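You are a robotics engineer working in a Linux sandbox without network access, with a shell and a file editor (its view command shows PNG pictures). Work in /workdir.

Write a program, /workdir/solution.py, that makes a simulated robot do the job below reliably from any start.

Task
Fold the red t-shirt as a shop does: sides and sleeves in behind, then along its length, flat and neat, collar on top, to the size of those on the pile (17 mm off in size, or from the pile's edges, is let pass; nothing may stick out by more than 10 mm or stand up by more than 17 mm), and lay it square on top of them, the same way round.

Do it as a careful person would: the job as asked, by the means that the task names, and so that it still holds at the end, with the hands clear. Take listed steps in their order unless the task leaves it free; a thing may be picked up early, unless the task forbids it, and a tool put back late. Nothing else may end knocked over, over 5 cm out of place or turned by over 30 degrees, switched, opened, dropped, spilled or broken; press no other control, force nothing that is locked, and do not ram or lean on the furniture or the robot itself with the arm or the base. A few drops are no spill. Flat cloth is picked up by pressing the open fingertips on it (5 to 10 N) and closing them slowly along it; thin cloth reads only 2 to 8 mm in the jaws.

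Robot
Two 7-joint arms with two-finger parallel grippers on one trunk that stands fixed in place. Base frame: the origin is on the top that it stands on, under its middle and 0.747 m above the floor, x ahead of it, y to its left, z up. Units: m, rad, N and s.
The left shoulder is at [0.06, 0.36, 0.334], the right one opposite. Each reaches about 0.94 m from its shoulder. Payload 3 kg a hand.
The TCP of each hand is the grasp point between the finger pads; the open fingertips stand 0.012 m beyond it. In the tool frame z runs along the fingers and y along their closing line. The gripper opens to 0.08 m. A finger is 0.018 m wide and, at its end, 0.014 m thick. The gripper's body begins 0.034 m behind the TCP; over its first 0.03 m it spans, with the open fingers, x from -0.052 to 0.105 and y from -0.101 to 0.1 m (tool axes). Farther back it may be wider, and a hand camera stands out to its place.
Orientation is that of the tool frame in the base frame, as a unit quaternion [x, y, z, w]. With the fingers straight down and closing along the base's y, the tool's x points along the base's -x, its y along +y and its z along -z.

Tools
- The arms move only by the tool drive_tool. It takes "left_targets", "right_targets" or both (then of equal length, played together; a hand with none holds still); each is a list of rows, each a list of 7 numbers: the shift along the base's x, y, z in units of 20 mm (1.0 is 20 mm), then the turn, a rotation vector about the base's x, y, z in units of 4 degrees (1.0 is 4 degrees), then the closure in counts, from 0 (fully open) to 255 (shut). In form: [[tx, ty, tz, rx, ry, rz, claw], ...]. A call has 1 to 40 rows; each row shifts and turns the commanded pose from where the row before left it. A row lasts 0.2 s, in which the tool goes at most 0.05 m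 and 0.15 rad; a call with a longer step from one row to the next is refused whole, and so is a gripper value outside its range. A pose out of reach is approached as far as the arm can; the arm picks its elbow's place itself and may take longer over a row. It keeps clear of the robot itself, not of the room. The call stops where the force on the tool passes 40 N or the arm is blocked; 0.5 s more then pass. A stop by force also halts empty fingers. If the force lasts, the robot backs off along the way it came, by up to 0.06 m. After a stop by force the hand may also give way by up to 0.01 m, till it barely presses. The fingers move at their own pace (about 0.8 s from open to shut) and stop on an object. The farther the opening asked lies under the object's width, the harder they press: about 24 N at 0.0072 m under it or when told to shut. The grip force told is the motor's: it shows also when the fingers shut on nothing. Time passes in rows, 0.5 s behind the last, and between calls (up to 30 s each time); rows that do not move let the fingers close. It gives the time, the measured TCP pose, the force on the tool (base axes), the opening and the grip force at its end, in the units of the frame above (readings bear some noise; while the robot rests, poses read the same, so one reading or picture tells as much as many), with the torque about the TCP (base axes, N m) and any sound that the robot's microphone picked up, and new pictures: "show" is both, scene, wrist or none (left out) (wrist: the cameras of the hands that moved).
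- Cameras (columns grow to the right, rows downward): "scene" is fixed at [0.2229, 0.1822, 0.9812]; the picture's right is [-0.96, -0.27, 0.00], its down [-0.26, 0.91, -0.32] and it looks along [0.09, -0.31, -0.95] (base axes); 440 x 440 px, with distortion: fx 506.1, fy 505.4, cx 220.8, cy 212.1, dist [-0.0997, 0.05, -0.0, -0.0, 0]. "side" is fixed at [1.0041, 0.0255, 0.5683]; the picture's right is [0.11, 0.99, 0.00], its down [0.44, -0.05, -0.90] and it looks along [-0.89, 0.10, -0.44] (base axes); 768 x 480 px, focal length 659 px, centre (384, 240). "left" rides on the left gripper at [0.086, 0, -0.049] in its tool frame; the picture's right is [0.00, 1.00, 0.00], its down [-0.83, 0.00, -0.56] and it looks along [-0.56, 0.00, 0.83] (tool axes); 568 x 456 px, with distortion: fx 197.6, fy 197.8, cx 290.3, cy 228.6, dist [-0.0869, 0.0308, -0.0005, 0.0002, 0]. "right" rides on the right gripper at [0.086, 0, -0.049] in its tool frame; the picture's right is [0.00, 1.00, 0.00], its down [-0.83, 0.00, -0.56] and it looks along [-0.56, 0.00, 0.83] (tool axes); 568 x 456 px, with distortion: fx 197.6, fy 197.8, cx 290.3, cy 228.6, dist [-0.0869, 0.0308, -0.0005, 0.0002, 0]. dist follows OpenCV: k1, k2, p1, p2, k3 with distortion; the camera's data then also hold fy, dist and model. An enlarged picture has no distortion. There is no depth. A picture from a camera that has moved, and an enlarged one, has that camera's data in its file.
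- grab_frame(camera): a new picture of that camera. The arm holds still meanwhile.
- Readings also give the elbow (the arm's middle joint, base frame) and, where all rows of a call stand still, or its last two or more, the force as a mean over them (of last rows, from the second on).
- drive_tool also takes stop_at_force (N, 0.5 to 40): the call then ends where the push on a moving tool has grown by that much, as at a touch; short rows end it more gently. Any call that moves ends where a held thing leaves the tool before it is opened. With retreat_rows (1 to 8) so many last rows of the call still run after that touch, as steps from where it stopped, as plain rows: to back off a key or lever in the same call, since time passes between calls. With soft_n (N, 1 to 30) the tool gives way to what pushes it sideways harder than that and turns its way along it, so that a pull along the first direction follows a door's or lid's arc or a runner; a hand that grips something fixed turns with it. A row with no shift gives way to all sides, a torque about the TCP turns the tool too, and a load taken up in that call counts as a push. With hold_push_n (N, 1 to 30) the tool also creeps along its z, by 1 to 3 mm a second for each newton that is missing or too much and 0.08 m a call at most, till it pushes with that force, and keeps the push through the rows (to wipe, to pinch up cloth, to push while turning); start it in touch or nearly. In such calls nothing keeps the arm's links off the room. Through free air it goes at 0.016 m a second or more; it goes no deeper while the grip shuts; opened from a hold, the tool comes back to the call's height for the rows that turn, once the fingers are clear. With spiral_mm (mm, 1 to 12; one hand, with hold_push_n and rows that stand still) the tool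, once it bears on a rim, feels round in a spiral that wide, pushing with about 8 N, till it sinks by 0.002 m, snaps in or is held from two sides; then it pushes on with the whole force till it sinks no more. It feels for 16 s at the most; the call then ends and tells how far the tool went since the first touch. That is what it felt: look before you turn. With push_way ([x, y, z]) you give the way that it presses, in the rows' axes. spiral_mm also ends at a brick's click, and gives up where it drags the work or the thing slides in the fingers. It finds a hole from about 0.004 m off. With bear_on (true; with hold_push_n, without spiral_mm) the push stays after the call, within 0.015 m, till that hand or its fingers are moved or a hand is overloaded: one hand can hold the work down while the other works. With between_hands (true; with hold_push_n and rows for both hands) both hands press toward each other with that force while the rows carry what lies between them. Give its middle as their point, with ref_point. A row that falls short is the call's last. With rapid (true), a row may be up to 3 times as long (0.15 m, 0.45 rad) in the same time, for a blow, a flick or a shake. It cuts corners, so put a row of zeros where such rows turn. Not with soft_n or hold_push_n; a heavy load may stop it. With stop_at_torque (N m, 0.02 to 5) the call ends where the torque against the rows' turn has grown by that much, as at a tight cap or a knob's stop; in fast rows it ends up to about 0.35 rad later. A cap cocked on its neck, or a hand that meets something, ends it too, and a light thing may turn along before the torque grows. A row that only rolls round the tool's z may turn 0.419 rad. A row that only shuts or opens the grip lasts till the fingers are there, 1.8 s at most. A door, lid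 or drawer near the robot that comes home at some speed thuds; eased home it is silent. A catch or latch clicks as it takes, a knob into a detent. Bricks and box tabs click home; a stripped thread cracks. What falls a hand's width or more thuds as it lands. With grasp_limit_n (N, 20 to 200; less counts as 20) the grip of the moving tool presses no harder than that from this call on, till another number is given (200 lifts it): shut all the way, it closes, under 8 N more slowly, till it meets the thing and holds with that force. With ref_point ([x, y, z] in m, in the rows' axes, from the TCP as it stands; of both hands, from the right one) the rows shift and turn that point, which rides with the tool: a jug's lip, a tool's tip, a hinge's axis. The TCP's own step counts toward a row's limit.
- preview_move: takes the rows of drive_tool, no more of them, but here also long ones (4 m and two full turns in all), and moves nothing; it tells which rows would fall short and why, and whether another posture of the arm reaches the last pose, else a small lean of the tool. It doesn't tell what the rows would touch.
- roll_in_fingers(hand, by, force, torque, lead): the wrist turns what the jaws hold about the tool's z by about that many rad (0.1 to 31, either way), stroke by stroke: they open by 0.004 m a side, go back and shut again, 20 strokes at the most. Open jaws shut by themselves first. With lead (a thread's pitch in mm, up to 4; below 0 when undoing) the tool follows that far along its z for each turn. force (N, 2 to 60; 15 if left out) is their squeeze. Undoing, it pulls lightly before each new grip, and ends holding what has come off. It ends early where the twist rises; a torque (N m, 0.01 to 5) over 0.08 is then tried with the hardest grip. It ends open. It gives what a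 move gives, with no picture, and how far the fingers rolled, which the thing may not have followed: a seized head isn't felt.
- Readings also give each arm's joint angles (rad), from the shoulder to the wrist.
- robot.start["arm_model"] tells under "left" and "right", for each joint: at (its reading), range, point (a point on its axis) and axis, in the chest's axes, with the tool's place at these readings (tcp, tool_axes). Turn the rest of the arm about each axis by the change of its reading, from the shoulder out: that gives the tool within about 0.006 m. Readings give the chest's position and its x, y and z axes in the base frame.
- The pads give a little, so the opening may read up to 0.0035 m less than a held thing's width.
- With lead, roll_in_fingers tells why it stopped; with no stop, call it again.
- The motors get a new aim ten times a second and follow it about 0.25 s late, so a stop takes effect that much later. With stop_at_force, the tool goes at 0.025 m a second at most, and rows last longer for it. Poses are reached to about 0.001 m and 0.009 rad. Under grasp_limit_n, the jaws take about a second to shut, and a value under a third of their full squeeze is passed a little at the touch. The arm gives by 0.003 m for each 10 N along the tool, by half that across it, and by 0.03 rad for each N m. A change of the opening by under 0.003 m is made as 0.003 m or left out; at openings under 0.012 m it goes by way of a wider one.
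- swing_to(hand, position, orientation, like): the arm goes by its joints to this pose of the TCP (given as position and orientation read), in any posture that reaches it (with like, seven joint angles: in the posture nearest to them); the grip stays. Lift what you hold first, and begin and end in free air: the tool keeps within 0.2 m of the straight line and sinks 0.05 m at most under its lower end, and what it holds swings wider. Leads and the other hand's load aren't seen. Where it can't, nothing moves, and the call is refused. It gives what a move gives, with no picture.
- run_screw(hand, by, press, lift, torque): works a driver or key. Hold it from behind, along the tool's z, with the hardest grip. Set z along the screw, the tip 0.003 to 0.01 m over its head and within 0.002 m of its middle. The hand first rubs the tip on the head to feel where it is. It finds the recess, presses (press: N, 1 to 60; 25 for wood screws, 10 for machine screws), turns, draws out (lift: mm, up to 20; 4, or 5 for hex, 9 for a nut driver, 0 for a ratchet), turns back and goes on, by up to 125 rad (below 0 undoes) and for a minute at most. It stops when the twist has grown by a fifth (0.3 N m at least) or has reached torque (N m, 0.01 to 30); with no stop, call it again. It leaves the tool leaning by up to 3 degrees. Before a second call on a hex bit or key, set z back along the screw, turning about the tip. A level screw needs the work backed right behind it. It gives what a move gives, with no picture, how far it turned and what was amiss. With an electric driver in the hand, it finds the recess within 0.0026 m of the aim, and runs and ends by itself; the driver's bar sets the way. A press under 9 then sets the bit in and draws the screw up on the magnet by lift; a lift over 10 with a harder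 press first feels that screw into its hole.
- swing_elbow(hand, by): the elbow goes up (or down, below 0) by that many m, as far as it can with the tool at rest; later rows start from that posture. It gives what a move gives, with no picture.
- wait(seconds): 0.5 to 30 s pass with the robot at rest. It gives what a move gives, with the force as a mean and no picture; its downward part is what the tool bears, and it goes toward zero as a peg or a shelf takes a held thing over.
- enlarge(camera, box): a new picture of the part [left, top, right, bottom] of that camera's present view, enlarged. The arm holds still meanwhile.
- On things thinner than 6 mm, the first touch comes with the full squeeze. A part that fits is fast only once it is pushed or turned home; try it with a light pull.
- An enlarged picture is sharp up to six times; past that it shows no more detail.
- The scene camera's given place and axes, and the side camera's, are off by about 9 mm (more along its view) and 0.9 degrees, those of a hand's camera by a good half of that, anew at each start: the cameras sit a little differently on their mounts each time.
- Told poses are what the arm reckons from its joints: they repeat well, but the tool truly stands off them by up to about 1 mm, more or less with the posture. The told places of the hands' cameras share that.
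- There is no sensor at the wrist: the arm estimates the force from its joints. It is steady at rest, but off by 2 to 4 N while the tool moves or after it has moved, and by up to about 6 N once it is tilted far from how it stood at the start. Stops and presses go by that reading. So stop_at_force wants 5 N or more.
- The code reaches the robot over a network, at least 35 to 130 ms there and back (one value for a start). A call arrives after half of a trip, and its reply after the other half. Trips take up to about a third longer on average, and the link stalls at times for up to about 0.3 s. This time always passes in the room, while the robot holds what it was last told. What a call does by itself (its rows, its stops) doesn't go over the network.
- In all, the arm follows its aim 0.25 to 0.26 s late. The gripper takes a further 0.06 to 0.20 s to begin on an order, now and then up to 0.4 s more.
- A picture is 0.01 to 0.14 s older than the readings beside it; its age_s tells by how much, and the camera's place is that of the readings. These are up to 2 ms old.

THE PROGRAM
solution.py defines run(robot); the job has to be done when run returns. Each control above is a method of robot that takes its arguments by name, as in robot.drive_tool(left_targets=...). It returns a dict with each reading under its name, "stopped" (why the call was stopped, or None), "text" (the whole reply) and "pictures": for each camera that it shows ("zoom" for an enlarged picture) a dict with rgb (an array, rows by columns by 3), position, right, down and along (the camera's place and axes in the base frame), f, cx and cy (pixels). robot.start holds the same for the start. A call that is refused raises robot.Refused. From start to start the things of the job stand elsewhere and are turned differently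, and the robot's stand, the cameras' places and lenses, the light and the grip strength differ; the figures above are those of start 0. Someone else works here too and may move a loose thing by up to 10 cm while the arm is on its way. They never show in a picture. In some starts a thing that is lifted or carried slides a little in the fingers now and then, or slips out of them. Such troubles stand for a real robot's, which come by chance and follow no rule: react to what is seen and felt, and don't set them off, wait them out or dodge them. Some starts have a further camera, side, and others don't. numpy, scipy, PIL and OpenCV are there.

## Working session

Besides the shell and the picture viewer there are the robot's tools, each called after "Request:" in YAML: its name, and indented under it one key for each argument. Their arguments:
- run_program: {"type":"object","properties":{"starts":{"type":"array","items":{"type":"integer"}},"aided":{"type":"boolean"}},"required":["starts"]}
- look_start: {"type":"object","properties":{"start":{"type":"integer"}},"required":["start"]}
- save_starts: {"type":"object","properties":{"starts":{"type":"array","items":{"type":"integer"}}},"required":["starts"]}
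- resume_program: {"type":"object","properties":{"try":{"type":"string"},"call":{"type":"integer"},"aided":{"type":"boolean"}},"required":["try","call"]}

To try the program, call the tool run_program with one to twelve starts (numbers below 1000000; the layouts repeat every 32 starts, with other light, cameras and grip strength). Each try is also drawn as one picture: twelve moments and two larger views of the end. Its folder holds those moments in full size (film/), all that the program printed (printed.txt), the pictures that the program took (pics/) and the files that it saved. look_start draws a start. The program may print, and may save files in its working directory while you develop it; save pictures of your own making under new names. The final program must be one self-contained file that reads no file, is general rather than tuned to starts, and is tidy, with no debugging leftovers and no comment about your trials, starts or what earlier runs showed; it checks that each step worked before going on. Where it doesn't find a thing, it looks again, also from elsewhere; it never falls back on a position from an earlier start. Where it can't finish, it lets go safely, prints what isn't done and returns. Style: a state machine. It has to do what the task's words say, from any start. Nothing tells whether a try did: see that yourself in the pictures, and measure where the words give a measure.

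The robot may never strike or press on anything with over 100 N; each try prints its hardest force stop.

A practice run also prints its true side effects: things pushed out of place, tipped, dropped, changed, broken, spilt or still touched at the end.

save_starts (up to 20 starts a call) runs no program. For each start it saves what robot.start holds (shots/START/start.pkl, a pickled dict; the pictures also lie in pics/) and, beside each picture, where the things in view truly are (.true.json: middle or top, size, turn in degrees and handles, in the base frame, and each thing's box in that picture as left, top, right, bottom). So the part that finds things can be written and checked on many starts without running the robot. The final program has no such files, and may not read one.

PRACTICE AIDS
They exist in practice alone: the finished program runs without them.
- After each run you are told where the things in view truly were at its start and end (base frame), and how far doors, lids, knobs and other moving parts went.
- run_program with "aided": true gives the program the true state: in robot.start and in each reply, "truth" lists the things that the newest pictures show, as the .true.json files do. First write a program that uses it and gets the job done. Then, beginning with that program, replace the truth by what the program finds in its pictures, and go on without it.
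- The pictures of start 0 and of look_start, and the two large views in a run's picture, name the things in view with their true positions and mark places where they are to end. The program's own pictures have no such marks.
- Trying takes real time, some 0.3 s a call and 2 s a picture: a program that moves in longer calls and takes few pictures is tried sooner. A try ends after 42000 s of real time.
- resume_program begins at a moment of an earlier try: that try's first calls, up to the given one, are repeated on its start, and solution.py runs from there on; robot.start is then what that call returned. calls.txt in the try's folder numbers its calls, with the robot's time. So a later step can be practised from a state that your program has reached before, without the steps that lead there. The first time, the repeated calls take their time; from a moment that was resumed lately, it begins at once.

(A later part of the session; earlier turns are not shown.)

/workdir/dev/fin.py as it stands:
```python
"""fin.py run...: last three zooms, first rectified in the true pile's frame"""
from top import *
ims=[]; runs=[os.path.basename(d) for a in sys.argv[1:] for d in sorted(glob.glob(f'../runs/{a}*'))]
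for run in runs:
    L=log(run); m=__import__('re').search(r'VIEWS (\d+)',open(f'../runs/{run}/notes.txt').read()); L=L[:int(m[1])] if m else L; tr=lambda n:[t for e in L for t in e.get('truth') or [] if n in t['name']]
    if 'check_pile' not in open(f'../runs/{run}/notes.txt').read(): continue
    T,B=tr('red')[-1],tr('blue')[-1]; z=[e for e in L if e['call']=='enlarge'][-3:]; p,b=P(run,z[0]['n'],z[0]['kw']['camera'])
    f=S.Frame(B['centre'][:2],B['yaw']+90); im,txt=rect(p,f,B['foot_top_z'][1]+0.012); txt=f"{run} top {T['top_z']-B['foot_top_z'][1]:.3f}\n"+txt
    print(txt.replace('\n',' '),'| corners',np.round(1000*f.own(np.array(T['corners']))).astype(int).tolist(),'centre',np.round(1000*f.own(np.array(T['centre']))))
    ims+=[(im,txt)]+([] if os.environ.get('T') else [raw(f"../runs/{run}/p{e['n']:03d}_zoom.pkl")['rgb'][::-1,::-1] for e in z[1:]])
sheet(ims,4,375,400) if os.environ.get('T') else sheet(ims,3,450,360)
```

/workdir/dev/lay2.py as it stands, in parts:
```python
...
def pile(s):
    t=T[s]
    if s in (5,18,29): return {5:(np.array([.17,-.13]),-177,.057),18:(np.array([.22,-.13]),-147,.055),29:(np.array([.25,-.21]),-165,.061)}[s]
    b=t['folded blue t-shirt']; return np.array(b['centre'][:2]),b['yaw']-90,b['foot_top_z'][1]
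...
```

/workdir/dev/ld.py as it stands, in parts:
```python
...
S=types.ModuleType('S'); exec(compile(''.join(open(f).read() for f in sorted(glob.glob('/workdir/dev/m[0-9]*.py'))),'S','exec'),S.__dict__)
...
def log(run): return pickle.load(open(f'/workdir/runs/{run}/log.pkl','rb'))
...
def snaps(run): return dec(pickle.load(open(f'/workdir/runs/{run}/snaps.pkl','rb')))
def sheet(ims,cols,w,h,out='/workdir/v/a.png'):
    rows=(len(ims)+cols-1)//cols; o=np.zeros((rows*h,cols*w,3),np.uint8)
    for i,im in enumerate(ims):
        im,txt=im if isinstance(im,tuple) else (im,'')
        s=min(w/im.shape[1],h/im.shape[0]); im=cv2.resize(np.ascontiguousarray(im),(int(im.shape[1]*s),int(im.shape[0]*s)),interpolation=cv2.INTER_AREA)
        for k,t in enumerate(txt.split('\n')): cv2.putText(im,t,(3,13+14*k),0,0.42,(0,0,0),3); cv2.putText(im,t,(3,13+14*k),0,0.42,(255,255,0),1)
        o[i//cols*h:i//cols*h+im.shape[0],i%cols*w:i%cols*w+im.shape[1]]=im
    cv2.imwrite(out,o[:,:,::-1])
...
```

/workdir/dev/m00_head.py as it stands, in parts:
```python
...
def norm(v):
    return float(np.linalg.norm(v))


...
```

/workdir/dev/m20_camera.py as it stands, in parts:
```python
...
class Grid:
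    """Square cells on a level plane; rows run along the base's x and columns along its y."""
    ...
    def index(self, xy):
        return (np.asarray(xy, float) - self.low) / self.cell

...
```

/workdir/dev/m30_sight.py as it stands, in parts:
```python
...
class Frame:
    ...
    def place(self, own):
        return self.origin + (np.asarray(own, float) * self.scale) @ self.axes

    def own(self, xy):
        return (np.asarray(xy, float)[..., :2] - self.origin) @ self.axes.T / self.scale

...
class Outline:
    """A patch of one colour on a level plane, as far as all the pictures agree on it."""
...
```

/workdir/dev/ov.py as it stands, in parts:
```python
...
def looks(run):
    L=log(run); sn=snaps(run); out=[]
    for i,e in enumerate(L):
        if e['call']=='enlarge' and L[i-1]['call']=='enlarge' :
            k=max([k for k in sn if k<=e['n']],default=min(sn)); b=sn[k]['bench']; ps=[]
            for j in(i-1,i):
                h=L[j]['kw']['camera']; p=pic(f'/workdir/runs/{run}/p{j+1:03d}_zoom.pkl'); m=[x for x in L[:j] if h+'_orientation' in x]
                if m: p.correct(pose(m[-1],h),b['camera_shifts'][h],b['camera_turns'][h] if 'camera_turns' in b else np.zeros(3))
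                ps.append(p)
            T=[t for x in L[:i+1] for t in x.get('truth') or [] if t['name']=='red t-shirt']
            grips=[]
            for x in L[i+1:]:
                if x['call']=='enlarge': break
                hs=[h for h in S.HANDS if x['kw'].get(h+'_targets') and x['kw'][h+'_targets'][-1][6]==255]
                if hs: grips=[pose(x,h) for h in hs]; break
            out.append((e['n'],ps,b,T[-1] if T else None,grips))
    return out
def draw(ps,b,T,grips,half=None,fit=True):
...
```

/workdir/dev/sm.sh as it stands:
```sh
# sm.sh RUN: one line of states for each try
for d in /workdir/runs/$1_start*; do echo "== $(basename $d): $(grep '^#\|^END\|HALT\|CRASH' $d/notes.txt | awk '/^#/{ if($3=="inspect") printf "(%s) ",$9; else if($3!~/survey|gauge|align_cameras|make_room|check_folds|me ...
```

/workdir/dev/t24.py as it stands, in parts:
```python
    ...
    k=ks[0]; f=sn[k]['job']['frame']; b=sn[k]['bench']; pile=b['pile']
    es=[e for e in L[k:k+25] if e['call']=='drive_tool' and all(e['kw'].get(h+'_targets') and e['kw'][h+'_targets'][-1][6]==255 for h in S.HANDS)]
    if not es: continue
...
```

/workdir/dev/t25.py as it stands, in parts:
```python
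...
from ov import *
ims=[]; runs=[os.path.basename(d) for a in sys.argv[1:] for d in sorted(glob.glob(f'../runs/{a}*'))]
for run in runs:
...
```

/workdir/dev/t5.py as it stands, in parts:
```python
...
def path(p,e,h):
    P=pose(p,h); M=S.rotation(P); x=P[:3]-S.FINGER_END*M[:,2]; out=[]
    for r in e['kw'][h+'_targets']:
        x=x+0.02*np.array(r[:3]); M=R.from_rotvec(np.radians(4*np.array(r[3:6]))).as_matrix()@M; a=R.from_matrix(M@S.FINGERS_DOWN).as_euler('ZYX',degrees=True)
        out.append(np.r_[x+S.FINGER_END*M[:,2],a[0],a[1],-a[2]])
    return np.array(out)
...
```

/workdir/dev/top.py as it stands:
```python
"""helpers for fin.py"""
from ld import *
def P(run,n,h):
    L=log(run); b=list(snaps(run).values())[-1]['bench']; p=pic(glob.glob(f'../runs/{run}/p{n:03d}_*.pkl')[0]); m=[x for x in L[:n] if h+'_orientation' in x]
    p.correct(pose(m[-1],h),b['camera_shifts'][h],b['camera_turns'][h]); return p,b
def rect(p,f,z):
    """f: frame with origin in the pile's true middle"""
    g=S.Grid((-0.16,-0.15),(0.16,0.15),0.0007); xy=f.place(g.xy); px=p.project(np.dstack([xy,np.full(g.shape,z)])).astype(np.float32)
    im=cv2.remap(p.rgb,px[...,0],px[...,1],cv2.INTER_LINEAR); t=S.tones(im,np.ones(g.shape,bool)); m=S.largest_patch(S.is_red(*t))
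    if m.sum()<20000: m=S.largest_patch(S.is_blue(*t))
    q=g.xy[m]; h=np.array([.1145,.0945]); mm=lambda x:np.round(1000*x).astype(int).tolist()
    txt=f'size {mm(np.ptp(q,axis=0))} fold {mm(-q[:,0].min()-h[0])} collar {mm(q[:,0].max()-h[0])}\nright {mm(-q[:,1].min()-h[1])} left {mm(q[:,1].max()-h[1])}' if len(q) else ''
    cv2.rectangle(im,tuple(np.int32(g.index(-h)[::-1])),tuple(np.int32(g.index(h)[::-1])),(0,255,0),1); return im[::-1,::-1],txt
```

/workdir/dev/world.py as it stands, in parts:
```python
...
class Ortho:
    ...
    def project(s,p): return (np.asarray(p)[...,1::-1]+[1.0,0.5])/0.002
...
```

Request:
run_program:
  starts: [321,323,327,330,332,336,337,340,342,346,349,350]
  aided: true

```text
start 321: the program ran to its end; ended at 1510 s after 845 calls; force stops 4, the hardest at 51 N; side effects: none; picture: runs/078_start321/film.png
truly, at the start (base frame, m): red t-shirt middle [0.221, 0.137, 0.02], its own corners (two of the hem, then the upper outer ends) [[0.274, 0.153, 0.001], [0.216, 0.132, 0.0], [0.197, 0.203, -0.001], [0.248, 0.017, -0.001]], the middle of its top edge [0.17, 0.109, 0.0], 22% lying open; folded blue t-shirt middle [0.216, 0.567, 0.05], turned 83.0 degrees; folded yellow t-shirt middle [0.206, 0.577, 0.029], turned 84.0 degrees; folded green t-shirt middle [0.212, 0.57, 0.008], turned 81.0 degrees
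truly, at the end (base frame, m): red t-shirt middle [0.232, 0.562, 0.072], its own corners (two of the hem, then the upper outer ends) [[0.154, 0.548, 0.062], [0.158, 0.569, 0.066], [0.186, 0.514, 0.08], [0.182, 0.606, 0.07]], the middle of its top edge [0.12, 0.588, 0.062], 27% lying open; folded blue t-shirt middle [0.218, 0.563, 0.05], turned 83.0 degrees; folded yellow t-shirt middle [0.208, 0.573, 0.029], turned 84.0 degrees; folded green t-shirt middle [0.214, 0.567, 0.008], turned 81.0 degrees
slide: not enough reach for the left arm near [0.28 0.18 0.09]
slide: not enough reach for the left arm near [0.29 0.18 0.09]
slide: not enough reach for the left arm near [0.29 0.18 0.09]
slide: not enough reach for the left arm near [0.29 0.18 0.09]
slide: not enough reach for the left arm near [0.28 0.18 0.09]
slide: not enough reach for the left arm near [0.29 0.18 0.09]
draw_out: a pinch took no cloth
check_folds: a side fold is not straight
edges beyond those of the pile: [[2, -1], [6, 2]] mm, standing up: 20 mm
edges beyond those of the pile: [[8, 2], [7, 0]] mm, standing up: 13 mm
edges beyond those of the pile: [[8, 3], [7, 0]] mm, standing up: 11 mm
edges beyond those of the pile: [[7, 8], [5, 4]] mm, standing up: 11 mm
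Done: the red t-shirt lies folded on the pile.

start 323: the program ran to its end; ended at 624 s after 441 calls; force stops 1, the hardest at 49 N; side effects: none; picture: runs/078_start323/film.png
truly, at the start (base frame, m): red t-shirt middle [0.212, 0.062, 0.018], its own corners (two of the hem, then the upper outer ends) [[0.259, 0.093, -0.001], [0.209, 0.056, -0.003], [0.17, 0.119, -0.003], [0.273, -0.045, -0.003]], the middle of its top edge [0.172, 0.021, -0.002], 22% lying open; folded blue t-shirt middle [0.334, 0.395, 0.048], turned 63.0 degrees; folded yellow t-shirt middle [0.327, 0.401, 0.027], turned 65.0 degrees; folded green t-shirt middle [0.33, 0.392, 0.006], turned 62.0 degrees
truly, at the end (base frame, m): red t-shirt middle [0.342, 0.389, 0.07], its own corners (two of the hem, then the upper outer ends) [[0.269, 0.398, 0.067], [0.293, 0.426, 0.065], [0.311, 0.412, 0.068], [0.341, 0.432, 0.071]], the middle of its top edge [0.229, 0.434, 0.06], 28% lying open; folded blue t-shirt middle [0.334, 0.395, 0.048], turned 63.0 degrees; folded yellow t-shirt middle [0.327, 0.401, 0.027], turned 65.0 degrees; folded green t-shirt middle [0.33, 0.392, 0.006], turned 62.0 degrees
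fold_length: a pinch took no cloth
edges beyond those of the pile: [[-7, 11], [-1, 2]] mm, standing up: 19 mm
edges beyond those of the pile: [[1, 12], [-2, 2]] mm, standing up: 13 mm
edges beyond those of the pile: [[2, 13], [0, 2]] mm, standing up: 12 mm
edges beyond those of the pile: [[3, 13], [0, 1]] mm, standing up: 12 mm
edges beyond those of the pile: [[4, 13], [0, 1]] mm, standing up: 11 mm
Done: the red t-shirt lies folded on the pile.

start 327: the program ran to its end; ended at 1397 s after 905 calls; force stops 1, the hardest at 46 N; side effects: tee pile was pushed out of place; picture: runs/078_start327/film.png
truly, at the start (base frame, m): red t-shirt middle [0.155, -0.117, 0.017], its own corners (two of the hem, then the upper outer ends) [[0.114, -0.155, -0.002], [0.157, -0.11, -0.003], [0.206, -0.165, -0.004], [0.076, -0.022, -0.003]], the middle of its top edge [0.187, -0.069, -0.003], 22% lying open; folded blue t-shirt middle [0.374, -0.514, 0.047], turned -105.0 degrees; folded yellow t-shirt middle [0.382, -0.517, 0.026], turned -103.0 degrees; folded green t-shirt middle [0.376, -0.509, 0.005], turned -106.0 degrees
truly, at the end (base frame, m): red t-shirt middle [0.325, 0.005, 0.022], its own corners (two of the hem, then the upper outer ends) [[0.345, -0.001, -0.003], [0.31, -0.054, 0.0], [0.388, 0.011, 0.007], [0.353, 0.029, 0.007]], the middle of its top edge [0.408, -0.02, -0.003], 19% lying open; folded blue t-shirt middle [0.437, -0.38, 0.047], turned -104.0 degrees; folded yellow t-shirt middle [0.444, -0.384, 0.026], turned -103.0 degrees; folded green t-shirt middle [0.439, -0.376, 0.005], turned -105.0 degrees
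check_packet: the folded t-shirt has not got the size of the others, with its front on top
check_packet: the folded t-shirt has not got the size of the others, with its front on top
edges beyond those of the pile: [[-9, 25], [-2, 10]] mm, standing up: 22 mm
edges beyond those of the pile: [[-4, 25], [-3, 11]] mm, standing up: 19 mm
edges beyond those of the pile: [[-2, 25], [-3, 13]] mm, standing up: 15 mm
edges beyond those of the pile: [[-3, 27], [-3, 13]] mm, standing up: 13 mm
check_pile: the t-shirt does not lie flat and square on the pile

start 330: the program ran to its end; ended at 1394 s after 884 calls; force stops 1, the hardest at 42 N; side effects: none; picture: runs/078_start330/film.png
truly, at the start (base frame, m): red t-shirt middle [0.216, 0.098, 0.018], its own corners (two of the hem, then the upper outer ends) [[0.263, 0.129, 0.0], [0.213, 0.092, -0.002], [0.174, 0.155, -0.002], [0.277, -0.008, -0.002]], the middle of its top edge [0.176, 0.057, -0.001], 22% lying open; folded blue t-shirt middle [0.304, 0.532, 0.049], turned 82.0 degrees; folded yellow t-shirt middle [0.291, 0.533, 0.027], turned 83.0 degrees; folded green t-shirt middle [0.297, 0.529, 0.007], turned 81.0 degrees
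truly, at the end (base frame, m): red t-shirt middle [0.363, 0.028, 0.01], its own corners (two of the hem, then the upper outer ends) [[0.324, 0.083, -0.002], [0.365, 0.229, -0.002], [0.485, -0.038, 0.006], [0.406, -0.138, 0.022]], the middle of its top edge [0.369, -0.102, 0.006], 46% lying open; folded blue t-shirt middle [0.307, 0.528, 0.049], turned 82.0 degrees; folded yellow t-shirt middle [0.294, 0.53, 0.027], turned 84.0 degrees; folded green t-shirt middle [0.3, 0.526, 0.007], turned 81.0 degrees
edges beyond those of the pile: [[-5, 5], [8, -1]] mm, standing up: 24 mm
edges beyond those of the pile: [[5, 5], [8, -5]] mm, standing up: 17 mm
edges beyond those of the pile: [[7, 5], [7, -5]] mm, standing up: 12 mm
edges beyond those of the pile: [[9, 6], [7, -5]] mm, standing up: 12 mm
edges beyond those of the pile: [[10, 9], [3, 4]] mm, standing up: 12 mm
edges beyond those of the pile: [[10, 9], [3, 4]] mm, standing up: 12 mm
edges beyond those of the pile: [[10, 10], [3, 4]] mm, standing up: 12 mm
check_pile: the t-shirt does not lie flat and square on the pile
slide: the t-shirt is no longer where it was seen
edges beyond those of the pile: [[-7, 20], [14, 16]] mm, standing up: 16 mm
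edges beyond those of the pile: [[-1, 20], [14, 14]] mm, standing up: 11 mm
check_pile: the t-shirt does not lie flat and square on the pile

start 332: the program ran to its end; ended at 1594 s after 1038 calls; force stops 6, the hardest at 60 N; side effects: tee pile was pushed out of place; picture: runs/078_start332/film.png
truly, at the start (base frame, m): red t-shirt middle [0.248, -0.149, 0.014], its own corners (two of the hem, then the upper outer ends) [[0.195, -0.164, -0.005], [0.253, -0.144, -0.007], [0.271, -0.215, -0.007], [0.223, -0.028, -0.007]], the middle of its top edge [0.299, -0.121, -0.006], 22% lying open; folded blue t-shirt middle [0.381, -0.523, 0.044], turned -107.0 degrees; folded yellow t-shirt middle [0.387, -0.525, 0.023], turned -106.0 degrees; folded green t-shirt middle [0.382, -0.518, 0.002], turned -108.0 degrees
truly, at the end (base frame, m): red t-shirt middle [0.489, -0.253, 0.067], its own corners (two of the hem, then the upper outer ends) [[0.546, -0.283, 0.057], [0.543, -0.301, 0.057], [0.447, -0.253, 0.062], [0.538, -0.321, 0.07]], the middle of its top edge [0.599, -0.315, 0.056], 26% lying open; folded blue t-shirt middle [0.499, -0.255, 0.044], turned -106.0 degrees; folded yellow t-shirt middle [0.505, -0.256, 0.023], turned -105.0 degrees; folded green t-shirt middle [0.5, -0.25, 0.002], turned -107.0 degrees
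fetch_pile: a move was stopped: stopped in row 3 (right hand): the force on the tool passed its limit at 42 N (the readings are from after the stop); the commanded pose is now the measured one
edges beyond those of the pile: [[-1, 7], [-6, -6]] mm, standing up: 28 mm
edges beyond those of the pile: [[5, 10], [-7, -4]] mm, standing up: 15 mm
edges beyond those of the pile: [[7, 11], [-6, -3]] mm, standing up: 13 mm
edges beyond those of the pile: [[6, 14], [-6, -1]] mm, standing up: 14 mm
check_pile: the t-shirt does not lie flat and square on the pile
edges beyond those of the pile: [[-4, 15], [3, -2]] mm, standing up: 21 mm
edges beyond those of the pile: [[-2, 17], [2, -2]] mm, standing up: 16 mm
edges beyond those of the pile: [[5, 17], [2, -2]] mm, standing up: 14 mm
edges beyond those of the pile: [[6, 18], [2, -2]] mm, standing up: 14 mm
check_pile: the t-shirt does not lie flat and square on the pile

start 336: the program ran to its end; ended at 537 s after 347 calls; force stops 0; side effects: none; picture: runs/078_start336/film.png
truly, at the start (base frame, m): red t-shirt middle [0.221, 0.026, 0.013], its own corners (two of the hem, then the upper outer ends) [[0.27, 0.052, -0.006], [0.217, 0.02, -0.007], [0.184, 0.085, -0.008], [0.272, -0.086, -0.007]], the middle of its top edge [0.177, -0.012, -0.007], 22% lying open; folded blue t-shirt middle [0.31, 0.449, 0.043], turned 95.0 degrees; folded yellow t-shirt middle [0.298, 0.445, 0.022], turned 96.0 degrees; folded green t-shirt middle [0.304, 0.44, 0.001], turned 93.0 degrees
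truly, at the end (base frame, m): red t-shirt middle [0.326, 0.459, 0.066], its own corners (two of the hem, then the upper outer ends) [[0.237, 0.441, 0.067], [0.244, 0.453, 0.065], [0.315, 0.447, 0.059], [0.298, 0.531, 0.071]], the middle of its top edge [0.225, 0.455, 0.055], 25% lying open; folded blue t-shirt middle [0.311, 0.449, 0.043], turned 95.0 degrees; folded yellow t-shirt middle [0.298, 0.445, 0.022], turned 96.0 degrees; folded green t-shirt middle [0.304, 0.44, 0.001], turned 93.0 degrees
slide: the t-shirt is no longer where it was seen
edges beyond those of the pile: [[2, -2], [13, -2]] mm, standing up: 19 mm
edges beyond those of the pile: [[7, -2], [13, -4]] mm, standing up: 12 mm
edges beyond those of the pile: [[7, -2], [13, -4]] mm, standing up: 8 mm
Done: the red t-shirt lies folded on the pile.

start 337: the program ran to its end; ended at 1452 s after 831 calls; force stops 0; side effects: tee pile was pushed out of place; picture: runs/078_start337/film.png
truly, at the start (base frame, m): red t-shirt middle [0.199, 0.056, 0.019], its own corners (two of the hem, then the upper outer ends) [[0.252, 0.039, 0.0], [0.192, 0.055, -0.002], [0.217, 0.124, -0.002], [0.152, -0.058, -0.002]], the middle of its top edge [0.141, 0.062, -0.001], 22% lying open; folded blue t-shirt middle [0.408, 0.484, 0.049], turned 30.0 degrees; folded yellow t-shirt middle [0.404, 0.489, 0.028], turned 32.0 degrees; folded green t-shirt middle [0.403, 0.481, 0.007], turned 29.0 degrees
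truly, at the end (base frame, m): red t-shirt middle [0.276, -0.045, 0.015], its own corners (two of the hem, then the upper outer ends) [[0.284, -0.174, -0.002], [0.214, -0.162, 0.029], [0.276, 0.087, -0.002], [0.24, -0.2, 0.027]], the middle of its top edge [0.238, 0.051, -0.002], 27% lying open; folded blue t-shirt middle [0.49, 0.626, 0.049], turned 30.0 degrees; folded yellow t-shirt middle [0.486, 0.631, 0.028], turned 32.0 degrees; folded green t-shirt middle [0.485, 0.623, 0.007], turned 29.0 degrees
make_room: the pile is not in sight
locate_pile: the pile is not in sight
locate_pile: the pile is not in sight
locate_pile: the pile is not in sight
locate_pile: the pile is not in sight
locate_pile: the pile is not in sight
locate_pile: the pile is not in sight
draw_out: the t-shirt is no longer where it was seen
fold_side: the cloth slipped out of the fingers
check_folds: the t-shirt has lost its shape

start 340: the program crashed; ended at 1089 s after 764 calls; force stops 1, the hardest at 48 N; side effects: tee pile was pushed out of place; picture: runs/078_start340/film.png
truly, at the start (base frame, m): red t-shirt middle [0.202, -0.128, 0.021], its own corners (two of the hem, then the upper outer ends) [[0.169, -0.172, 0.003], [0.203, -0.12, 0.001], [0.261, -0.166, 0.001], [0.108, -0.048, 0.001]], the middle of its top edge [0.225, -0.075, 0.001], 22% lying open; folded blue t-shirt middle [0.301, -0.461, 0.052], turned -108.0 degrees; folded yellow t-shirt middle [0.308, -0.464, 0.03], turned -107.0 degrees; folded green t-shirt middle [0.303, -0.455, 0.01], turned -109.0 degrees
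truly, at the end (base frame, m): red t-shirt middle [0.615, -0.354, 0.074], its own corners (two of the hem, then the upper outer ends) [[0.665, -0.35, 0.07], [0.664, -0.405, 0.071], [0.671, -0.332, 0.081], [0.652, -0.369, 0.067]], the middle of its top edge [0.737, -0.408, 0.061], 31% lying open
pile: the t-shirt does not lie flat and square on the pile
gather: not enough room for the right arm near [ 0.66 -0.42  0.31]
gather: not enough room for the right arm near [ 0.66 -0.42  0.31]
gather: not enough room for the right arm near [ 0.66 -0.42  0.31]
gather: not enough room for the right arm near [ 0.66 -0.42  0.31]
gather: not enough room for the right arm near [ 0.66 -0.42  0.31]
gather: not enough room for the right arm near [ 0.66 -0.42  0.31]
gather: not enough room for the right arm near [ 0.66 -0.42  0.31]
gather: not enough room for the right arm near [ 0.66 -0.42  0.31]
gather: not enough room for the right arm near [ 0.66 -0.42  0.31]
gather: not enough room for the right arm near [ 0.66 -0.42  0.31]
gather: not enough room for the right arm near [ 0.66 -0.42  0.31]
gather: not enough room for the right arm near [ 0.66 -0.42  0.31]
gather: not enough room for the right arm near [ 0.66 -0.42  0.31]
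Traceback (most recent call last):
  File "solution.py", line 2281, in run
    try: CONF.get('go',Job.run)(job)
         ~~~~~~~~~~~~~~~~~~~~~~^^^^^
  File "solution.py", line 2296, in go
    if job.outline is not None and job.bench.pile.beside(job.outline.middle)<0.02 or 'back in' in job.undone: job.bench.look_at_pile(is_red); views(job)
                                                                                                              ~~~~~~~~~~~~~~~~~~~~~~^^^^^^^^
  File "solution.py", line 1124, in look_at_pile
    pictures, grid = pictures or self.look_down(middle, top), Grid(middle - 0.2, middle + 0.2, 0.0015)
                                 ~~~~~~~~~~~~~~^^^^^^^^^^^^^
  File "solution.py", line 1101, in look_down
    plan = self.body.plan([{hand: [Way(at(Frame(place, yaw).place([0.063, shift]), height + 0.25), yaw, 18, give=EXACT)
  File "solution.py", line 429, in plan
    raise why
  File "solution.py", line 419, in plan
    self.rows(settled, start, strict=True)
    ~~~~~~~~~^^^^^^^^^^^^^^^^^^^^^^^^^^^^^
  File "solution.py", line 390, in rows
    raise NoWay(f"not enough {kind} for the {hand} arm near {np.round(place, 2)}")
<run_path>.NoWay: not enough room for the right arm near [ 0.66 -0.42  0.31]

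start 342: the program ran to its end; ended at 467 s after 337 calls; force stops 0; side effects: none; picture: runs/078_start342/film.png
truly, at the start (base frame, m): red t-shirt middle [0.226, 0.037, 0.014], its own corners (two of the hem, then the upper outer ends) [[0.281, 0.049, -0.005], [0.221, 0.032, -0.006], [0.207, 0.105, -0.006], [0.245, -0.085, -0.006]], the middle of its top edge [0.174, 0.013, -0.006], 22% lying open; folded blue t-shirt middle [0.293, 0.499, 0.044], turned 67.0 degrees; folded yellow t-shirt middle [0.286, 0.506, 0.023], turned 68.0 degrees; folded green t-shirt middle [0.289, 0.497, 0.003], turned 65.0 degrees
truly, at the end (base frame, m): red t-shirt middle [0.302, 0.486, 0.067], its own corners (two of the hem, then the upper outer ends) [[0.238, 0.511, 0.062], [0.234, 0.527, 0.063], [0.249, 0.447, 0.075], [0.267, 0.445, 0.064]], the middle of its top edge [0.195, 0.531, 0.056], 26% lying open; folded blue t-shirt middle [0.293, 0.499, 0.044], turned 67.0 degrees; folded yellow t-shirt middle [0.286, 0.506, 0.023], turned 68.0 degrees; folded green t-shirt middle [0.289, 0.497, 0.003], turned 65.0 degrees
edges beyond those of the pile: [[-5, 2], [-7, 7]] mm, standing up: 26 mm
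edges beyond those of the pile: [[5, 8], [-9, 6]] mm, standing up: 19 mm
edges beyond those of the pile: [[6, 8], [-9, 5]] mm, standing up: 15 mm
edges beyond those of the pile: [[6, 10], [-9, 4]] mm, standing up: 14 mm
Done: the red t-shirt lies folded on the pile.

start 346: the program ran to its end; ended at 749 s after 492 calls; force stops 1, the hardest at 53 N; side effects: none; picture: runs/078_start346/film.png
truly, at the start (base frame, m): red t-shirt middle [0.218, -0.125, 0.014], its own corners (two of the hem, then the upper outer ends) [[0.178, -0.164, -0.005], [0.22, -0.118, -0.006], [0.27, -0.172, -0.007], [0.137, -0.032, -0.006]], the middle of its top edge [0.249, -0.076, -0.006], 22% lying open; folded blue t-shirt middle [0.244, -0.577, 0.044], turned -59.0 degrees; folded yellow t-shirt middle [0.254, -0.573, 0.023], turned -58.0 degrees; folded green t-shirt middle [0.246, -0.569, 0.002], turned -61.0 degrees
truly, at the end (base frame, m): red t-shirt middle [0.238, -0.579, 0.067], its own corners (two of the hem, then the upper outer ends) [[0.282, -0.536, 0.059], [0.296, -0.552, 0.057], [0.253, -0.605, 0.063], [0.31, -0.609, 0.071]], the middle of its top edge [0.334, -0.522, 0.056], 26% lying open; folded blue t-shirt middle [0.252, -0.566, 0.044], turned -59.0 degrees; folded yellow t-shirt middle [0.262, -0.563, 0.023], turned -58.0 degrees; folded green t-shirt middle [0.254, -0.559, 0.002], turned -60.0 degrees
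edges beyond those of the pile: [[-2, -5], [-3, -2]] mm, standing up: 31 mm
edges beyond those of the pile: [[2, -2], [-3, -6]] mm, standing up: 18 mm
edges beyond those of the pile: [[6, 1], [-2, -5]] mm, standing up: 14 mm
edges beyond those of the pile: [[7, 2], [-1, -5]] mm, standing up: 14 mm
edges beyond those of the pile: [[3, 4], [-4, -6]] mm, standing up: 16 mm
edges beyond those of the pile: [[3, 7], [-3, -6]] mm, standing up: 14 mm
edges beyond those of the pile: [[3, 7], [-3, -5]] mm, standing up: 15 mm
Done: the red t-shirt lies folded on the pile.

start 349: the program ran to its end; ended at 1095 s after 693 calls; force stops 0; side effects: none; picture: runs/078_start349/film.png
truly, at the start (base frame, m): red t-shirt middle [0.219, 0.08, 0.021], its own corners (two of the hem, then the upper outer ends) [[0.172, 0.05, 0.002], [0.222, 0.086, 0.001], [0.26, 0.023, 0.0], [0.159, 0.188, 0.001]], the middle of its top edge [0.259, 0.121, 0.001], 22% lying open; folded blue t-shirt middle [0.27, -0.242, 0.051], turned -65.0 degrees; folded yellow t-shirt middle [0.281, -0.236, 0.03], turned -64.0 degrees; folded green t-shirt middle [0.273, -0.232, 0.009], turned -67.0 degrees
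truly, at the end (base frame, m): red t-shirt middle [0.259, -0.255, 0.073], its own corners (two of the hem, then the upper outer ends) [[0.324, -0.218, 0.07], [0.319, -0.243, 0.072], [0.3, -0.232, 0.067], [0.323, -0.277, 0.077]], the middle of its top edge [0.36, -0.204, 0.063], 28% lying open; folded blue t-shirt middle [0.273, -0.252, 0.051], turned -67.0 degrees; folded yellow t-shirt middle [0.284, -0.247, 0.03], turned -65.0 degrees; folded green t-shirt middle [0.277, -0.249, 0.009], turned -66.0 degrees
edges beyond those of the pile: [[4, 5], [9, 4]] mm, standing up: 19 mm
edges beyond those of the pile: [[10, 5], [9, 2]] mm, standing up: 11 mm
edges beyond those of the pile: [[9, 8], [5, 5]] mm, standing up: 11 mm
Done: the red t-shirt lies folded on the pile.

start 350: the program ran to its end; ended at 411 s after 293 calls; force stops 0; side effects: none; picture: runs/078_start350/film.png
truly, at the start (base frame, m): red t-shirt middle [0.215, -0.028, 0.018], its own corners (two of the hem, then the upper outer ends) [[0.27, -0.025, 0.0], [0.209, -0.032, -0.002], [0.207, 0.041, -0.002], [0.214, -0.151, -0.002]], the middle of its top edge [0.159, -0.044, -0.002], 22% lying open; folded blue t-shirt middle [0.388, 0.39, 0.049], turned 70.0 degrees; folded yellow t-shirt middle [0.38, 0.402, 0.027], turned 71.0 degrees; folded green t-shirt middle [0.384, 0.393, 0.007], turned 68.0 degrees
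truly, at the end (base frame, m): red t-shirt middle [0.399, 0.388, 0.071], its own corners (two of the hem, then the upper outer ends) [[0.318, 0.396, 0.066], [0.334, 0.417, 0.066], [0.359, 0.348, 0.068], [0.389, 0.453, 0.076]], the middle of its top edge [0.297, 0.434, 0.061], 26% lying open; folded blue t-shirt middle [0.388, 0.39, 0.049], turned 70.0 degrees; folded yellow t-shirt middle [0.38, 0.402, 0.027], turned 71.0 degrees; folded green t-shirt middle [0.384, 0.393, 0.007], turned 68.0 degrees
edges beyond those of the pile: [[-12, 8], [3, -2]] mm, standing up: 23 mm
edges beyond those of the pile: [[-2, 8], [2, -5]] mm, standing up: 13 mm
edges beyond those of the pile: [[0, 8], [3, -5]] mm, standing up: 11 mm
Done: the red t-shirt lies folded on the pile.
```

```bash
cd /workdir/dev; sh sm.sh 078 | grep -v "edges beyond" | cut -c1-1100
```

```text
== 078_start321: (0.22) draw:46 (0.47) spread:62 (0.69) spread:80 (0.72) smooth:99 slide:99 (0.73) smooth:112 (0.91) side:127 side:143 slide:143 side:159 length:174 check_packet:193 slide:196 recover:196 check_packet:202 slide:205 recover:205 check_packet:211 slide:214 recover:214 check_packet:220 slide:223 recover:223 check_packet:229 slide:232 recover:232 check_packet:238 slide:241 recover:241 (0.22) draw:246 recover:257 (0.24) draw:260 (0.25) draw:275 (0.42) spread:292 (0.55) spread:309 (0.71) smooth:330 slide:330 (0.72) smooth:343 (0.85) turn_round:358 (0.35) draw:374 (0.45) spread:391 (0.59) spread:411 (0.68) smooth:429 slide:429 (0.68) smooth:442 (0.81) smooth:457 (0.83) side:472 side:488 slide:488 recover:503 (0.71) draw:508 (0.44) draw:525 (0.5) spread:542 (0.63) spread:559 (0.71) smooth:578 slide:578 (0.72) smooth:591 (0.88) smooth:606 (0.9) side:621 side:636 slide:636 side:651 length:667 check_packet:686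 slide:689 check_packet:705 fetch_pile:708 check_packet:729 carry:732 check_pile:749 pat:757 check_pile:784 pat:791 check_pile:806 return_pile:813 check_pile:826 END t 1509.
      1 PRINT slide: not enough reach for the left arm near [0.28 0.18 0.09]
      3 PRINT slide: not enough reach for the left arm near [0.29 0.18 0.09]
      1 PRINT slide: not enough reach for the left arm near [0.28 0.18 0.09]
      1 PRINT slide: not enough reach for the left arm near [0.29 0.18 0.09]
      1 PRINT draw_out: a pinch took no cloth
      1 PRINT check_folds: a side fold is not straight
      1 PRINT Done: the red t-shirt lies folded on the pile.
== 078_start323: (0.22) draw:46 (0.45) spread:62 (0.56) spread:80 (0.6) smooth:99 slide:99 (0.58) smooth:114 (0.76) smooth:129 (0.83) side:145 side:161 slide:161 side:176 length:192 slide:192 length:208 recover:222 length:227 check_packet:246 slide:249 check_packet:266 slide:269 check_packet:286 carry:289 check_pile:306 pat:314 check_pile:339 pat:346 check_pile:371 pat:378 check_pile:392 pat:399 check_pile:424 END t 624.2 w 4736 
      1 PRINT fold_length: a pinch took no cloth
      1 PRINT Done: the red t-shirt lies folded on the pile.
== 078_start327: (0.22) draw:55 gather:55 (0.22) draw:86 (0.44) spread:102 (0.61) spread:119 (0.72) smooth:137 slide:137 (0.73) smooth:151 (0.96) side:167 side:182 length:197 check_packet:215 recover:228 (0.23) draw:234 (0.31) draw:248 (0.42) spread:265 (0.62) spread:282 (0.71) smooth:300 slide:300 (0.72) smooth:314 (0.96) smooth:330 (0.98) side:344 side:362 length:378 check_packet:395 recover:408 (0.24) draw:414 (0.36) draw:430 (0.34) spread:447 (0.48) spread:463 (0.71) draw:482 (0.4) spread:498 (0.63) spread:514 (0.7) smooth:532 slide:532 (0.7) smooth:547 (0.93) smooth:563 (0.93) side:577 smooth:591 side:608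 length:625 check_packet:643 slide:656 check_packet:674 slide:687 check_packet:705 fetch_pile:718 check_packet:738 carry:751 check_pile:769 pat:777 check_pile:803 pat:810 check_pile:834 pat:841 check_pile:865 recover:872 (0.27) gather:876 (0.19) HALT END t 1396.7 w 8523 
      2 PRINT check_packet: the folded t-shirt has not got the size of the others, with its front on top
      1 PRINT check_pile: the t-shirt does not lie flat and square on the pile
== 078_start330: (0.22) draw:46 (0.45) spread:62 (0.68) spread:79 (0.7) smooth:98 slide:98 (0.68) smooth:111 (0.79) smooth:126 (0.79) side:140 side:156 slide:156 side:171 length:186 slide:186 length:202 check_packet:221 fetch_pile:224 check_packet:245 carry:248 check_pile:265 pat:273 check_pile:298 pat:305 check_pile:328 pat:335 check_pile:359 return_pile:366 check_pile:379 pat:388 check_pile:405 pat:412 check_pile:435 recover:442 (0.27) gather:446 (0.2) draw:470 (0.36) draw:487 (0.4) spread:504 (0.57) spread:521 (0.7) smooth:539 slide:539 (0.69) smooth:552 (0.75) smooth:567 (0.79) side:581 side:595 slide:595 side:610 length:626 slide:626 length:642 check_packet:661 slide:664 recover:670 check_packet:678 slide:681 check_packet:697 slide:700 check_packet:718 slide:721 check_packet:738 slide:741 check_packet:759 carry:762 check_pile:780 pat:793 check_pile:817 recover:824 (0.29) gather:828 (0.18) draw:853 (0.43) draw:868 (0.46) HALT END t 1393.9 w 8524 
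      1 PRINT check_pile: the t-shirt does not lie flat and square on the pile
      1 PRINT slide: the t-shirt is no longer where it was seen
      1 PRINT check_pile: the t-shirt does not lie flat and square on the pile
== 078_start332: (0.22) draw:46 (0.4) spread:63 (0.77) smooth:80 slide:80 (0.77) smooth:93 (0.95) side:111 side:127 slide:127 side:142 length:156 slide:156 length:172 check_packet:190 slide:193 check_packet:210 fetch_pile:213 recover:228 check_packet:232 fetch_pile:235 check_packet:256 carry:259 check_pile:276 pat:284 check_pile:309 pat:316 check_pile:342 pat:349 check_pile:375 recover:382 (0.25) gather:406 (0.24) draw:429 (0.38) draw:445 (0.44) spread:462 (0.54) smooth:479 slide:479 (0.54) spread:493 (0.56) spread:509 (0.37) draw:527 (0.42) spread:544 (0.61) spread:561 (0.73) smooth:578 slide:578 (0.73) smooth:591 (0.74) smooth:606 (0.75) spread:622 (0.61) spread:641 (0.71) smooth:658 slide:658 (0.72) smooth:672 (0.96) turn_round:687 (0.45) spread:704 (0.73) smooth:721 slide:721 (0.75) smooth:734 (0.95) smooth:750 (0.92) smooth:764 (0.93) side:778 side:794 slide:794 side:809 length:824 slide:824 length:841 check_packet:859 slide:862 check_packet:880 fetch_pile:883 check_packet:904 carry:907 check_pile:924 pat:932 check_pile:958 pat:965 check_pile:991 pat:998 check_pile:1022 recover:
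      1 PRINT fetch_pile: a move was stopped: stopped in row 3 (right hand): the force on the tool passed its limit at 42 N (the readings are from after the s
      1 PRINT check_pile: the t-shirt does not lie flat and square on the pile
      1 PRINT check_pile: the t-shirt does not lie flat and square on the pile
== 078_start336: (0.22) draw:46 (0.41) spread:63 (0.57) spread:81 (0.73) smooth:99 slide:99 (0.71) smooth:113 (0.83) side:128 side:143 slide:143 side:158 length:174 slide:174 length:190 check_packet:208 slide:211 recover:216 check_packet:223 slide:226 check_packet:241 carry:244 check_pile:262 pat:270 check_pile:297 pat:304 check_pile:330 END t 537.3 w 4114 
      1 PRINT slide: the t-shirt is no longer where it was seen
      1 PRINT Done: the red t-shirt lies folded on the pile.
== 078_start337: recover:70 (0.22) draw:74 (0.47) spread:91 (0.6) spread:109 (0.71) side:127 slide:127 smooth:140 side:156 side:172 slide:172 side:186 length:201 slide:201 length:217 recover:236 recover:241 recover:246 recover:251 recover:256 recover:261 (0.2) draw:265 recover:271 (0.2) draw:275 (0.25) draw:288 (0.39) spread:305 (0.51) spread:323 (0.54) draw:340 (0.33) spread:357 (0.45) spread:374 (0.34) draw:392 (0.36) spread:409 (0.38) draw:426 (0.32) spread:443 (0.7) smooth:459 slide:459 (0.6) smooth:473 (0.65) smooth:489 (0.65) spread:505 (0.46) spread:522 (0.59) side:540 slide:540 smooth:554 smooth:568 smooth:582 side:596 slide:596 side:610 recover:623 recover:627 (0.63) draw:632 (0.42) draw:649 (0.38) spread:666 (0.42) draw:683 (0.34) draw:700 (0.39) spread:716 (0.46) draw:734 (0.29) draw:751 (0.45) spread:767 (0.44) spread:785 (0.37) draw:801 (0.27) draw:817 (0.27) HALT END t 1452.1 w 8683 
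      1 PRINT make_room: the pile is not in sight
      6 PRINT locate_pile: the pile is not in sight
      1 PRINT draw_out: the t-shirt is no longer where it was seen
      1 PRINT fold_side: the cloth slipped out of the fingers
      1 PRINT check_folds: the t-shirt has lost its shape
== 078_start340: (0.22) draw:46 gather:46 (0.21) draw:64 (0.43) spread:81 (0.55) spread:99 (0.65) smooth:117 slide:117 (0.66) smooth:131 (0.88) smooth:146 (0.94) smooth:161 (0.94) spread:175 (0.62) spread:193 recover:208 (0.61) spread:212 (0.36) draw:229 (0.35) spread:246 (0.65) spread:263 (0.7) smooth:281 slide:281 (0.71) smooth:294 (0.92) turn_round:308 (0.38) draw:325 (0.33) spread:340 (0.57) spread:356 (0.7) smooth:374 slide:374 (0.71) smooth:388 (0.86) smooth:404 (0.9) smooth:418 (0.92) smooth:432 (0.93) side:447 side:462 length:478 slide:478 length:494 check_packet:512 slide:515 check_packet:532 slide:535 check_packet:551 fetch_pile:554 check_packet:575 carry:578 check_pile:594 pat:602 check_pile:632 pat:639 check_pile:667 recover:674 (0.31) gather:700 recover:700 (0.31) gather:705 recover:705 (0.31) gather:710 recover:710 (0.31) gather:715 recover:715 (0.31) gather:720 recover:720 (0.31) gather:725 recover:725 (0.31) gather:730 recover:730 (0.31) gather:735 recover:735 (0.31) gather:740 recover:740 (0.31) gather:745 recover:745 (0.31) gather:750 recover:750 (0.31) gather:755 r
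      1 PRINT spread: a pinch took no cloth
      1 PRINT check_pile: the t-shirt does not lie flat and square on the pile
     13 PRINT gather: not enough room for the right arm near [ 0.66 -0.42  0.31]
== 078_start342: (0.22) draw:46 (0.47) spread:63 (0.71) smooth:81 slide:81 (0.72) smooth:94 (0.9) side:109 side:124 slide:124 side:140 length:156 slide:156 length:172 check_packet:191 slide:194 check_packet:212 carry:215 check_pile:233 pat:241 check_pile:264 pat:271 check_pile:293 pat:300 check_pile:320 END t 466.9 w 3752 
      1 PRINT Done: the red t-shirt lies folded on the pile.
== 078_start346: (0.22) draw:46 gather:46 (0.22) draw:63 (0.53) spread:80 (0.56) spread:97 (0.71) smooth:116 slide:116 (0.72) smooth:129 (0.92) smooth:145 (0.92) smooth:159 (0.94) side:174 side:188 slide:188 side:202 length:216 slide:216 length:232 check_packet:251 slide:254 check_packet:272 fetch_pile:275 check_packet:294 carry:297 check_pile:315 pat:323 check_pile:346 pat:353 check_pile:374 pat:381 check_pile:401 return_pile:408 check_pile:420 pat:429 check_pile:450 pat:457 check_pile:475 END t 749.1 w 5343 
      1 PRINT Done: the red t-shirt lies folded on the pile.
== 078_start349: (0.22) draw:72 (0.4) spread:89 (0.71) spread:106 (0.7) smooth:125 slide:125 (0.71) smooth:138 (0.62) smooth:153 (0.79) smooth:169 (0.79) smooth:169 (0.81) smooth:187 (0.81) smooth:202 (0.82) spread:216 (0.56) spread:233 (0.73) smooth:251 slide:251 (0.73) smooth:265 (0.93) smooth:280 (0.93) spread:280 (0.57) spread:301 (0.65) smooth:319 slide:319 (0.67) smooth:333 (0.8) smooth:348 (0.8) smooth:348 (0.8) smooth:348 (0.83) spread:370 (0.61) spread:387 (0.71) smooth:405 slide:405 (0.72) smooth:418 (0.9) smooth:434 (0.94) smooth:448 (0.94) side:448 smooth:467 side:467 slide:467 side:486 length:503 slide:503 length:519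 check_packet:539 slide:542 check_packet:559 slide:562 check_packet:579 slide:582 check_packet:599 carry:602 check_pile:619 pat:627 check_pile:654 return_pile:661 check_pile:674 END t 1094.8 w 6417 
      1 PRINT Done: the red t-shirt lies folded on the pile.
== 078_start350: (0.22) draw:46 (0.47) spread:63 (0.72) smooth:81 slide:81 (0.69) smooth:95 (0.81) side:109 side:124 slide:124 side:139 length:155 check_packet:173 slide:176 check_packet:193 carry:196 check_pile:213 pat:221 check_pile:245 pat:252 check_pile:276 END t 411.1 w 3444 
      1 PRINT Done: the red t-shirt lies folded on the pile.
```

```bash
cd /workdir/dev; cat > t29.py <<'E'
"""every lay on the pile: packet picture, result picture, true hem and neck"""
from ov import *
from top import P
ims=[]; runs=[os.path.basename(d) for a in sys.argv[1:] for d in sorted(glob.glob(f'../runs/{a}*'))]
def view(p,f,z,txt):
    g=S.Grid((-0.03,-0.125),(0.27,0.125),0.001); xy=f.place(g.xy); px=p.project(np.dstack([xy,np.full(g.shape,z)])).astype(np.float32)
    im=cv2.remap(p.rgb,px[...,0],px[...,1],cv2.INTER_LINEAR); cv2.rectangle(im,tuple(np.int32(g.index(np.array([0,-.0915]))[::-1])),tuple(np.int32(g.index(np.array([.221,.0915]))[::-1])),(0,255,0),1); ims.append((im[::-1,::-1],txt))
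for run in runs:
    sn=snaps(run); L=log(run); LK=None
    for k in [k for k in sn if sn[k]['state']=='carry']:
        LK=LK or looks(run); n,ps,b,T,grips=[x for x in LK if x[0]<=k+4][-1]; o=draw(ps,b,T,grips)[1]; f=sn[k]['job']['frame']; pile=sn[k]['bench']['pile']
        k2=min([q for q in sn if q>k and sn[q]['state'] in('recover','finish','return_pile')],default=None)
        if k2 is None or not any(k<q<k2 and sn[q]['state']=='check_pile' for q in sn): continue
        view(min(ps,key=lambda p:S.norm(p.position[:2]-o.middle)),f,o.height+.007,run[4:])
        e=[e for e in L[:k2+3] if e['call']=='enlarge'][-1]; p,_=P(run,e['n'],e['kw']['camera'])
        view(p,pile.frame,pile.top+.011,''); r=S.Outline([p],S.is_red,pile.top+.011,b['table'],S.Grid(pile.middle-.2,pile.middle+.2,.0015)); own=pile.frame.own(r.points); q=f.own(o.points)
        es=[e for e in L[k:k+30] if e['call']=='drive_tool' and any(e['kw'].get(h+'_targets') and e['kw'][h+'_targets'][-1][6]==255 for h in S.HANDS)]
        s=f"{run[:3]} {run[9:]} packet {1000*q[:,0].min():3.0f} {1000*q[:,0].max():.0f} w{1000*np.ptp(q[:,1]):.0f} o{[round(1000*es[0][h+'_opening']) for h in S.HANDS if es[0]['kw'].get(h+'_targets')]} result x {1000*own[:,0].min():3.0f} {1000*own[:,0].max():.0f} L{1000*np.ptp(own[:,0]):.0f} y {1000*own[:,1].min():4.0f} {1000*own[:,1].max():3.0f} W{1000*np.ptp(own[:,1]):.0f}"
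        R=[t for e in L[:k2+3] for t in e.get('truth') or [] if 'red' in t['name']]
        if R: R=R[-1]; s+=f" | table hem {(1000*f.own(np.array(T['own_corners'][:2]))[:,0]).round()} pile hem {(1000*pile.frame.own(np.array(R['own_corners'][:2]))[:,0]).round()} neck {1000*pile.frame.own(R['neck'])[0]:.0f} size {R.get('size')} top {1000*(R['top_z']-pile.top):.0f}"
        print(s)
sheet(ims[-32:],8,195,234)
E
python3 t29.py 077 078; python3 t29.py 078 >/dev/null
```

```text
077 293 packet  -5 214 w180 o[11, 12] result x  -9 234 L243 y -109  99 W209 | table hem [165. 171.] pile hem [162. 163.] neck 219 size None top 29
077 299 packet  -1 242 w191 o[10, 9] result x   4 236 L232 y  -95 110 W206 | table hem [145. 156.] pile hem [154. 156.] neck 223 size None top 29
077 301 packet  -1 224 w178 o[19, 17] result x  -4 239 L243 y  -91  95 W185 | table hem [164. 156.] pile hem [155. 153.] neck 231 size None top 31
077 303 packet   3 246 w172 o[10, 8] result x   0 233 L233 y  -86 108 W194 | table hem [148. 162.] pile hem [157. 152.] neck 225 size None top 33
077 306 packet  -2 207 w168 o[18, 20] result x  -4 240 L244 y  -86  90 W176 | table hem [171. 166.] pile hem [164. 168.] neck 228 size None top 30
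077 309 packet  -2 228 w174 o[11, 11] result x  -6 234 L239 y  -95 103 W198 | table hem [171. 172.] pile hem [176. 172.] neck 216 size None top 31
077 313 packet  -3 244 w179 o[9, 11] result x   1 235 L234 y  -92  90 W182 | table hem [180. 159.] pile hem [164. 150.] neck 224 size None top 30
077 315 packet  -3 239 w178 o[11, 15] result x  -2 229 L231 y  -98  87 W184 | table hem [176. 164.] pile hem [169. 165.] neck 210 size None top 31
077 316 packet   1 201 w174 o[9, 9] result x   3 235 L232 y -109  89 W198 | table hem [178. 162.] pile hem [171. 162.] neck 220 size None top 29
078 321 packet  -3 206 w175 o[11, 11] result x  -8 223 L231 y  -98  91 W189 | table hem [182. 189.] pile hem [172. 171.] neck 209 size None top 33
078 323 packet  -1 207 w176 o[10, 13] result x  -4 234 L237 y  -91  92 W183 | table hem [172. 171.] pile hem [170. 161.] neck 222 size None top 30
078 327 packet   1 195 w177 o[19, 18] result x   3 246 L244 y  -88 104 W192 | table hem [172. 175.] pile hem [162. 162.] neck 235 size None top 32
078 330 packet   1 192 w175 o[10, 10] result x  -9 227 L236 y  -98  86 W184 | table hem [173. 177.] pile hem [169. 172.] neck 199 size None top 31
078 330 packet  -2 220 w178 o[10, 10] result x   1 240 L240 y -106 106 W211 | table hem [158. 176.] pile hem [153. 170.] neck 226 size None top 32
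078 332 packet  -2 215 w164 o[12, 12] result x  -6 234 L241 y  -84  89 W174 | table hem [181. 176.] pile hem [179. 170.] neck 207 size None top 33
078 332 packet  -3 218 w167 o[10, 11] result x  -6 239 L245 y  -93  89 W182 | table hem [174. 170.] pile hem [165. 167.] neck 225 size None top 33
078 336 packet  -3 216 w174 o[18, 20] result x  -7 215 L222 y -103  86 W189 | table hem [187. 184.] pile hem [183. 175.] neck 194 size None top 29
078 340 packet  -3 209 w185 o[11, 10] result x  -1 237 L238 y  -99 108 W207 | table hem [159. 170.] pile hem [149. 165.] neck 232 size None top 30
078 342 packet  -3 200 w174 o[20, 19] result x  -6 231 L238 y  -82  96 W179 | table hem [179. 189.] pile hem [167. 177.] neck 214 size None top 34
078 346 packet  -3 213 w175 o[17, 17] result x  -7 225 L231 y  -91  87 W179 | table hem [173. 169.] pile hem [160. 161.] neck 204 size None top 34
078 349 packet  -2 205 w179 o[9, 10] result x -10 226 L236 y -100  94 W194 | table hem [184. 173.] pile hem [171. 156.] neck 211 size None top 33
078 350 packet  -2 215 w169 o[9, 11] result x   0 229 L229 y  -94  86 W180 | table hem [183. 173.] pile hem [178. 170.] neck 210 size None top 31
```

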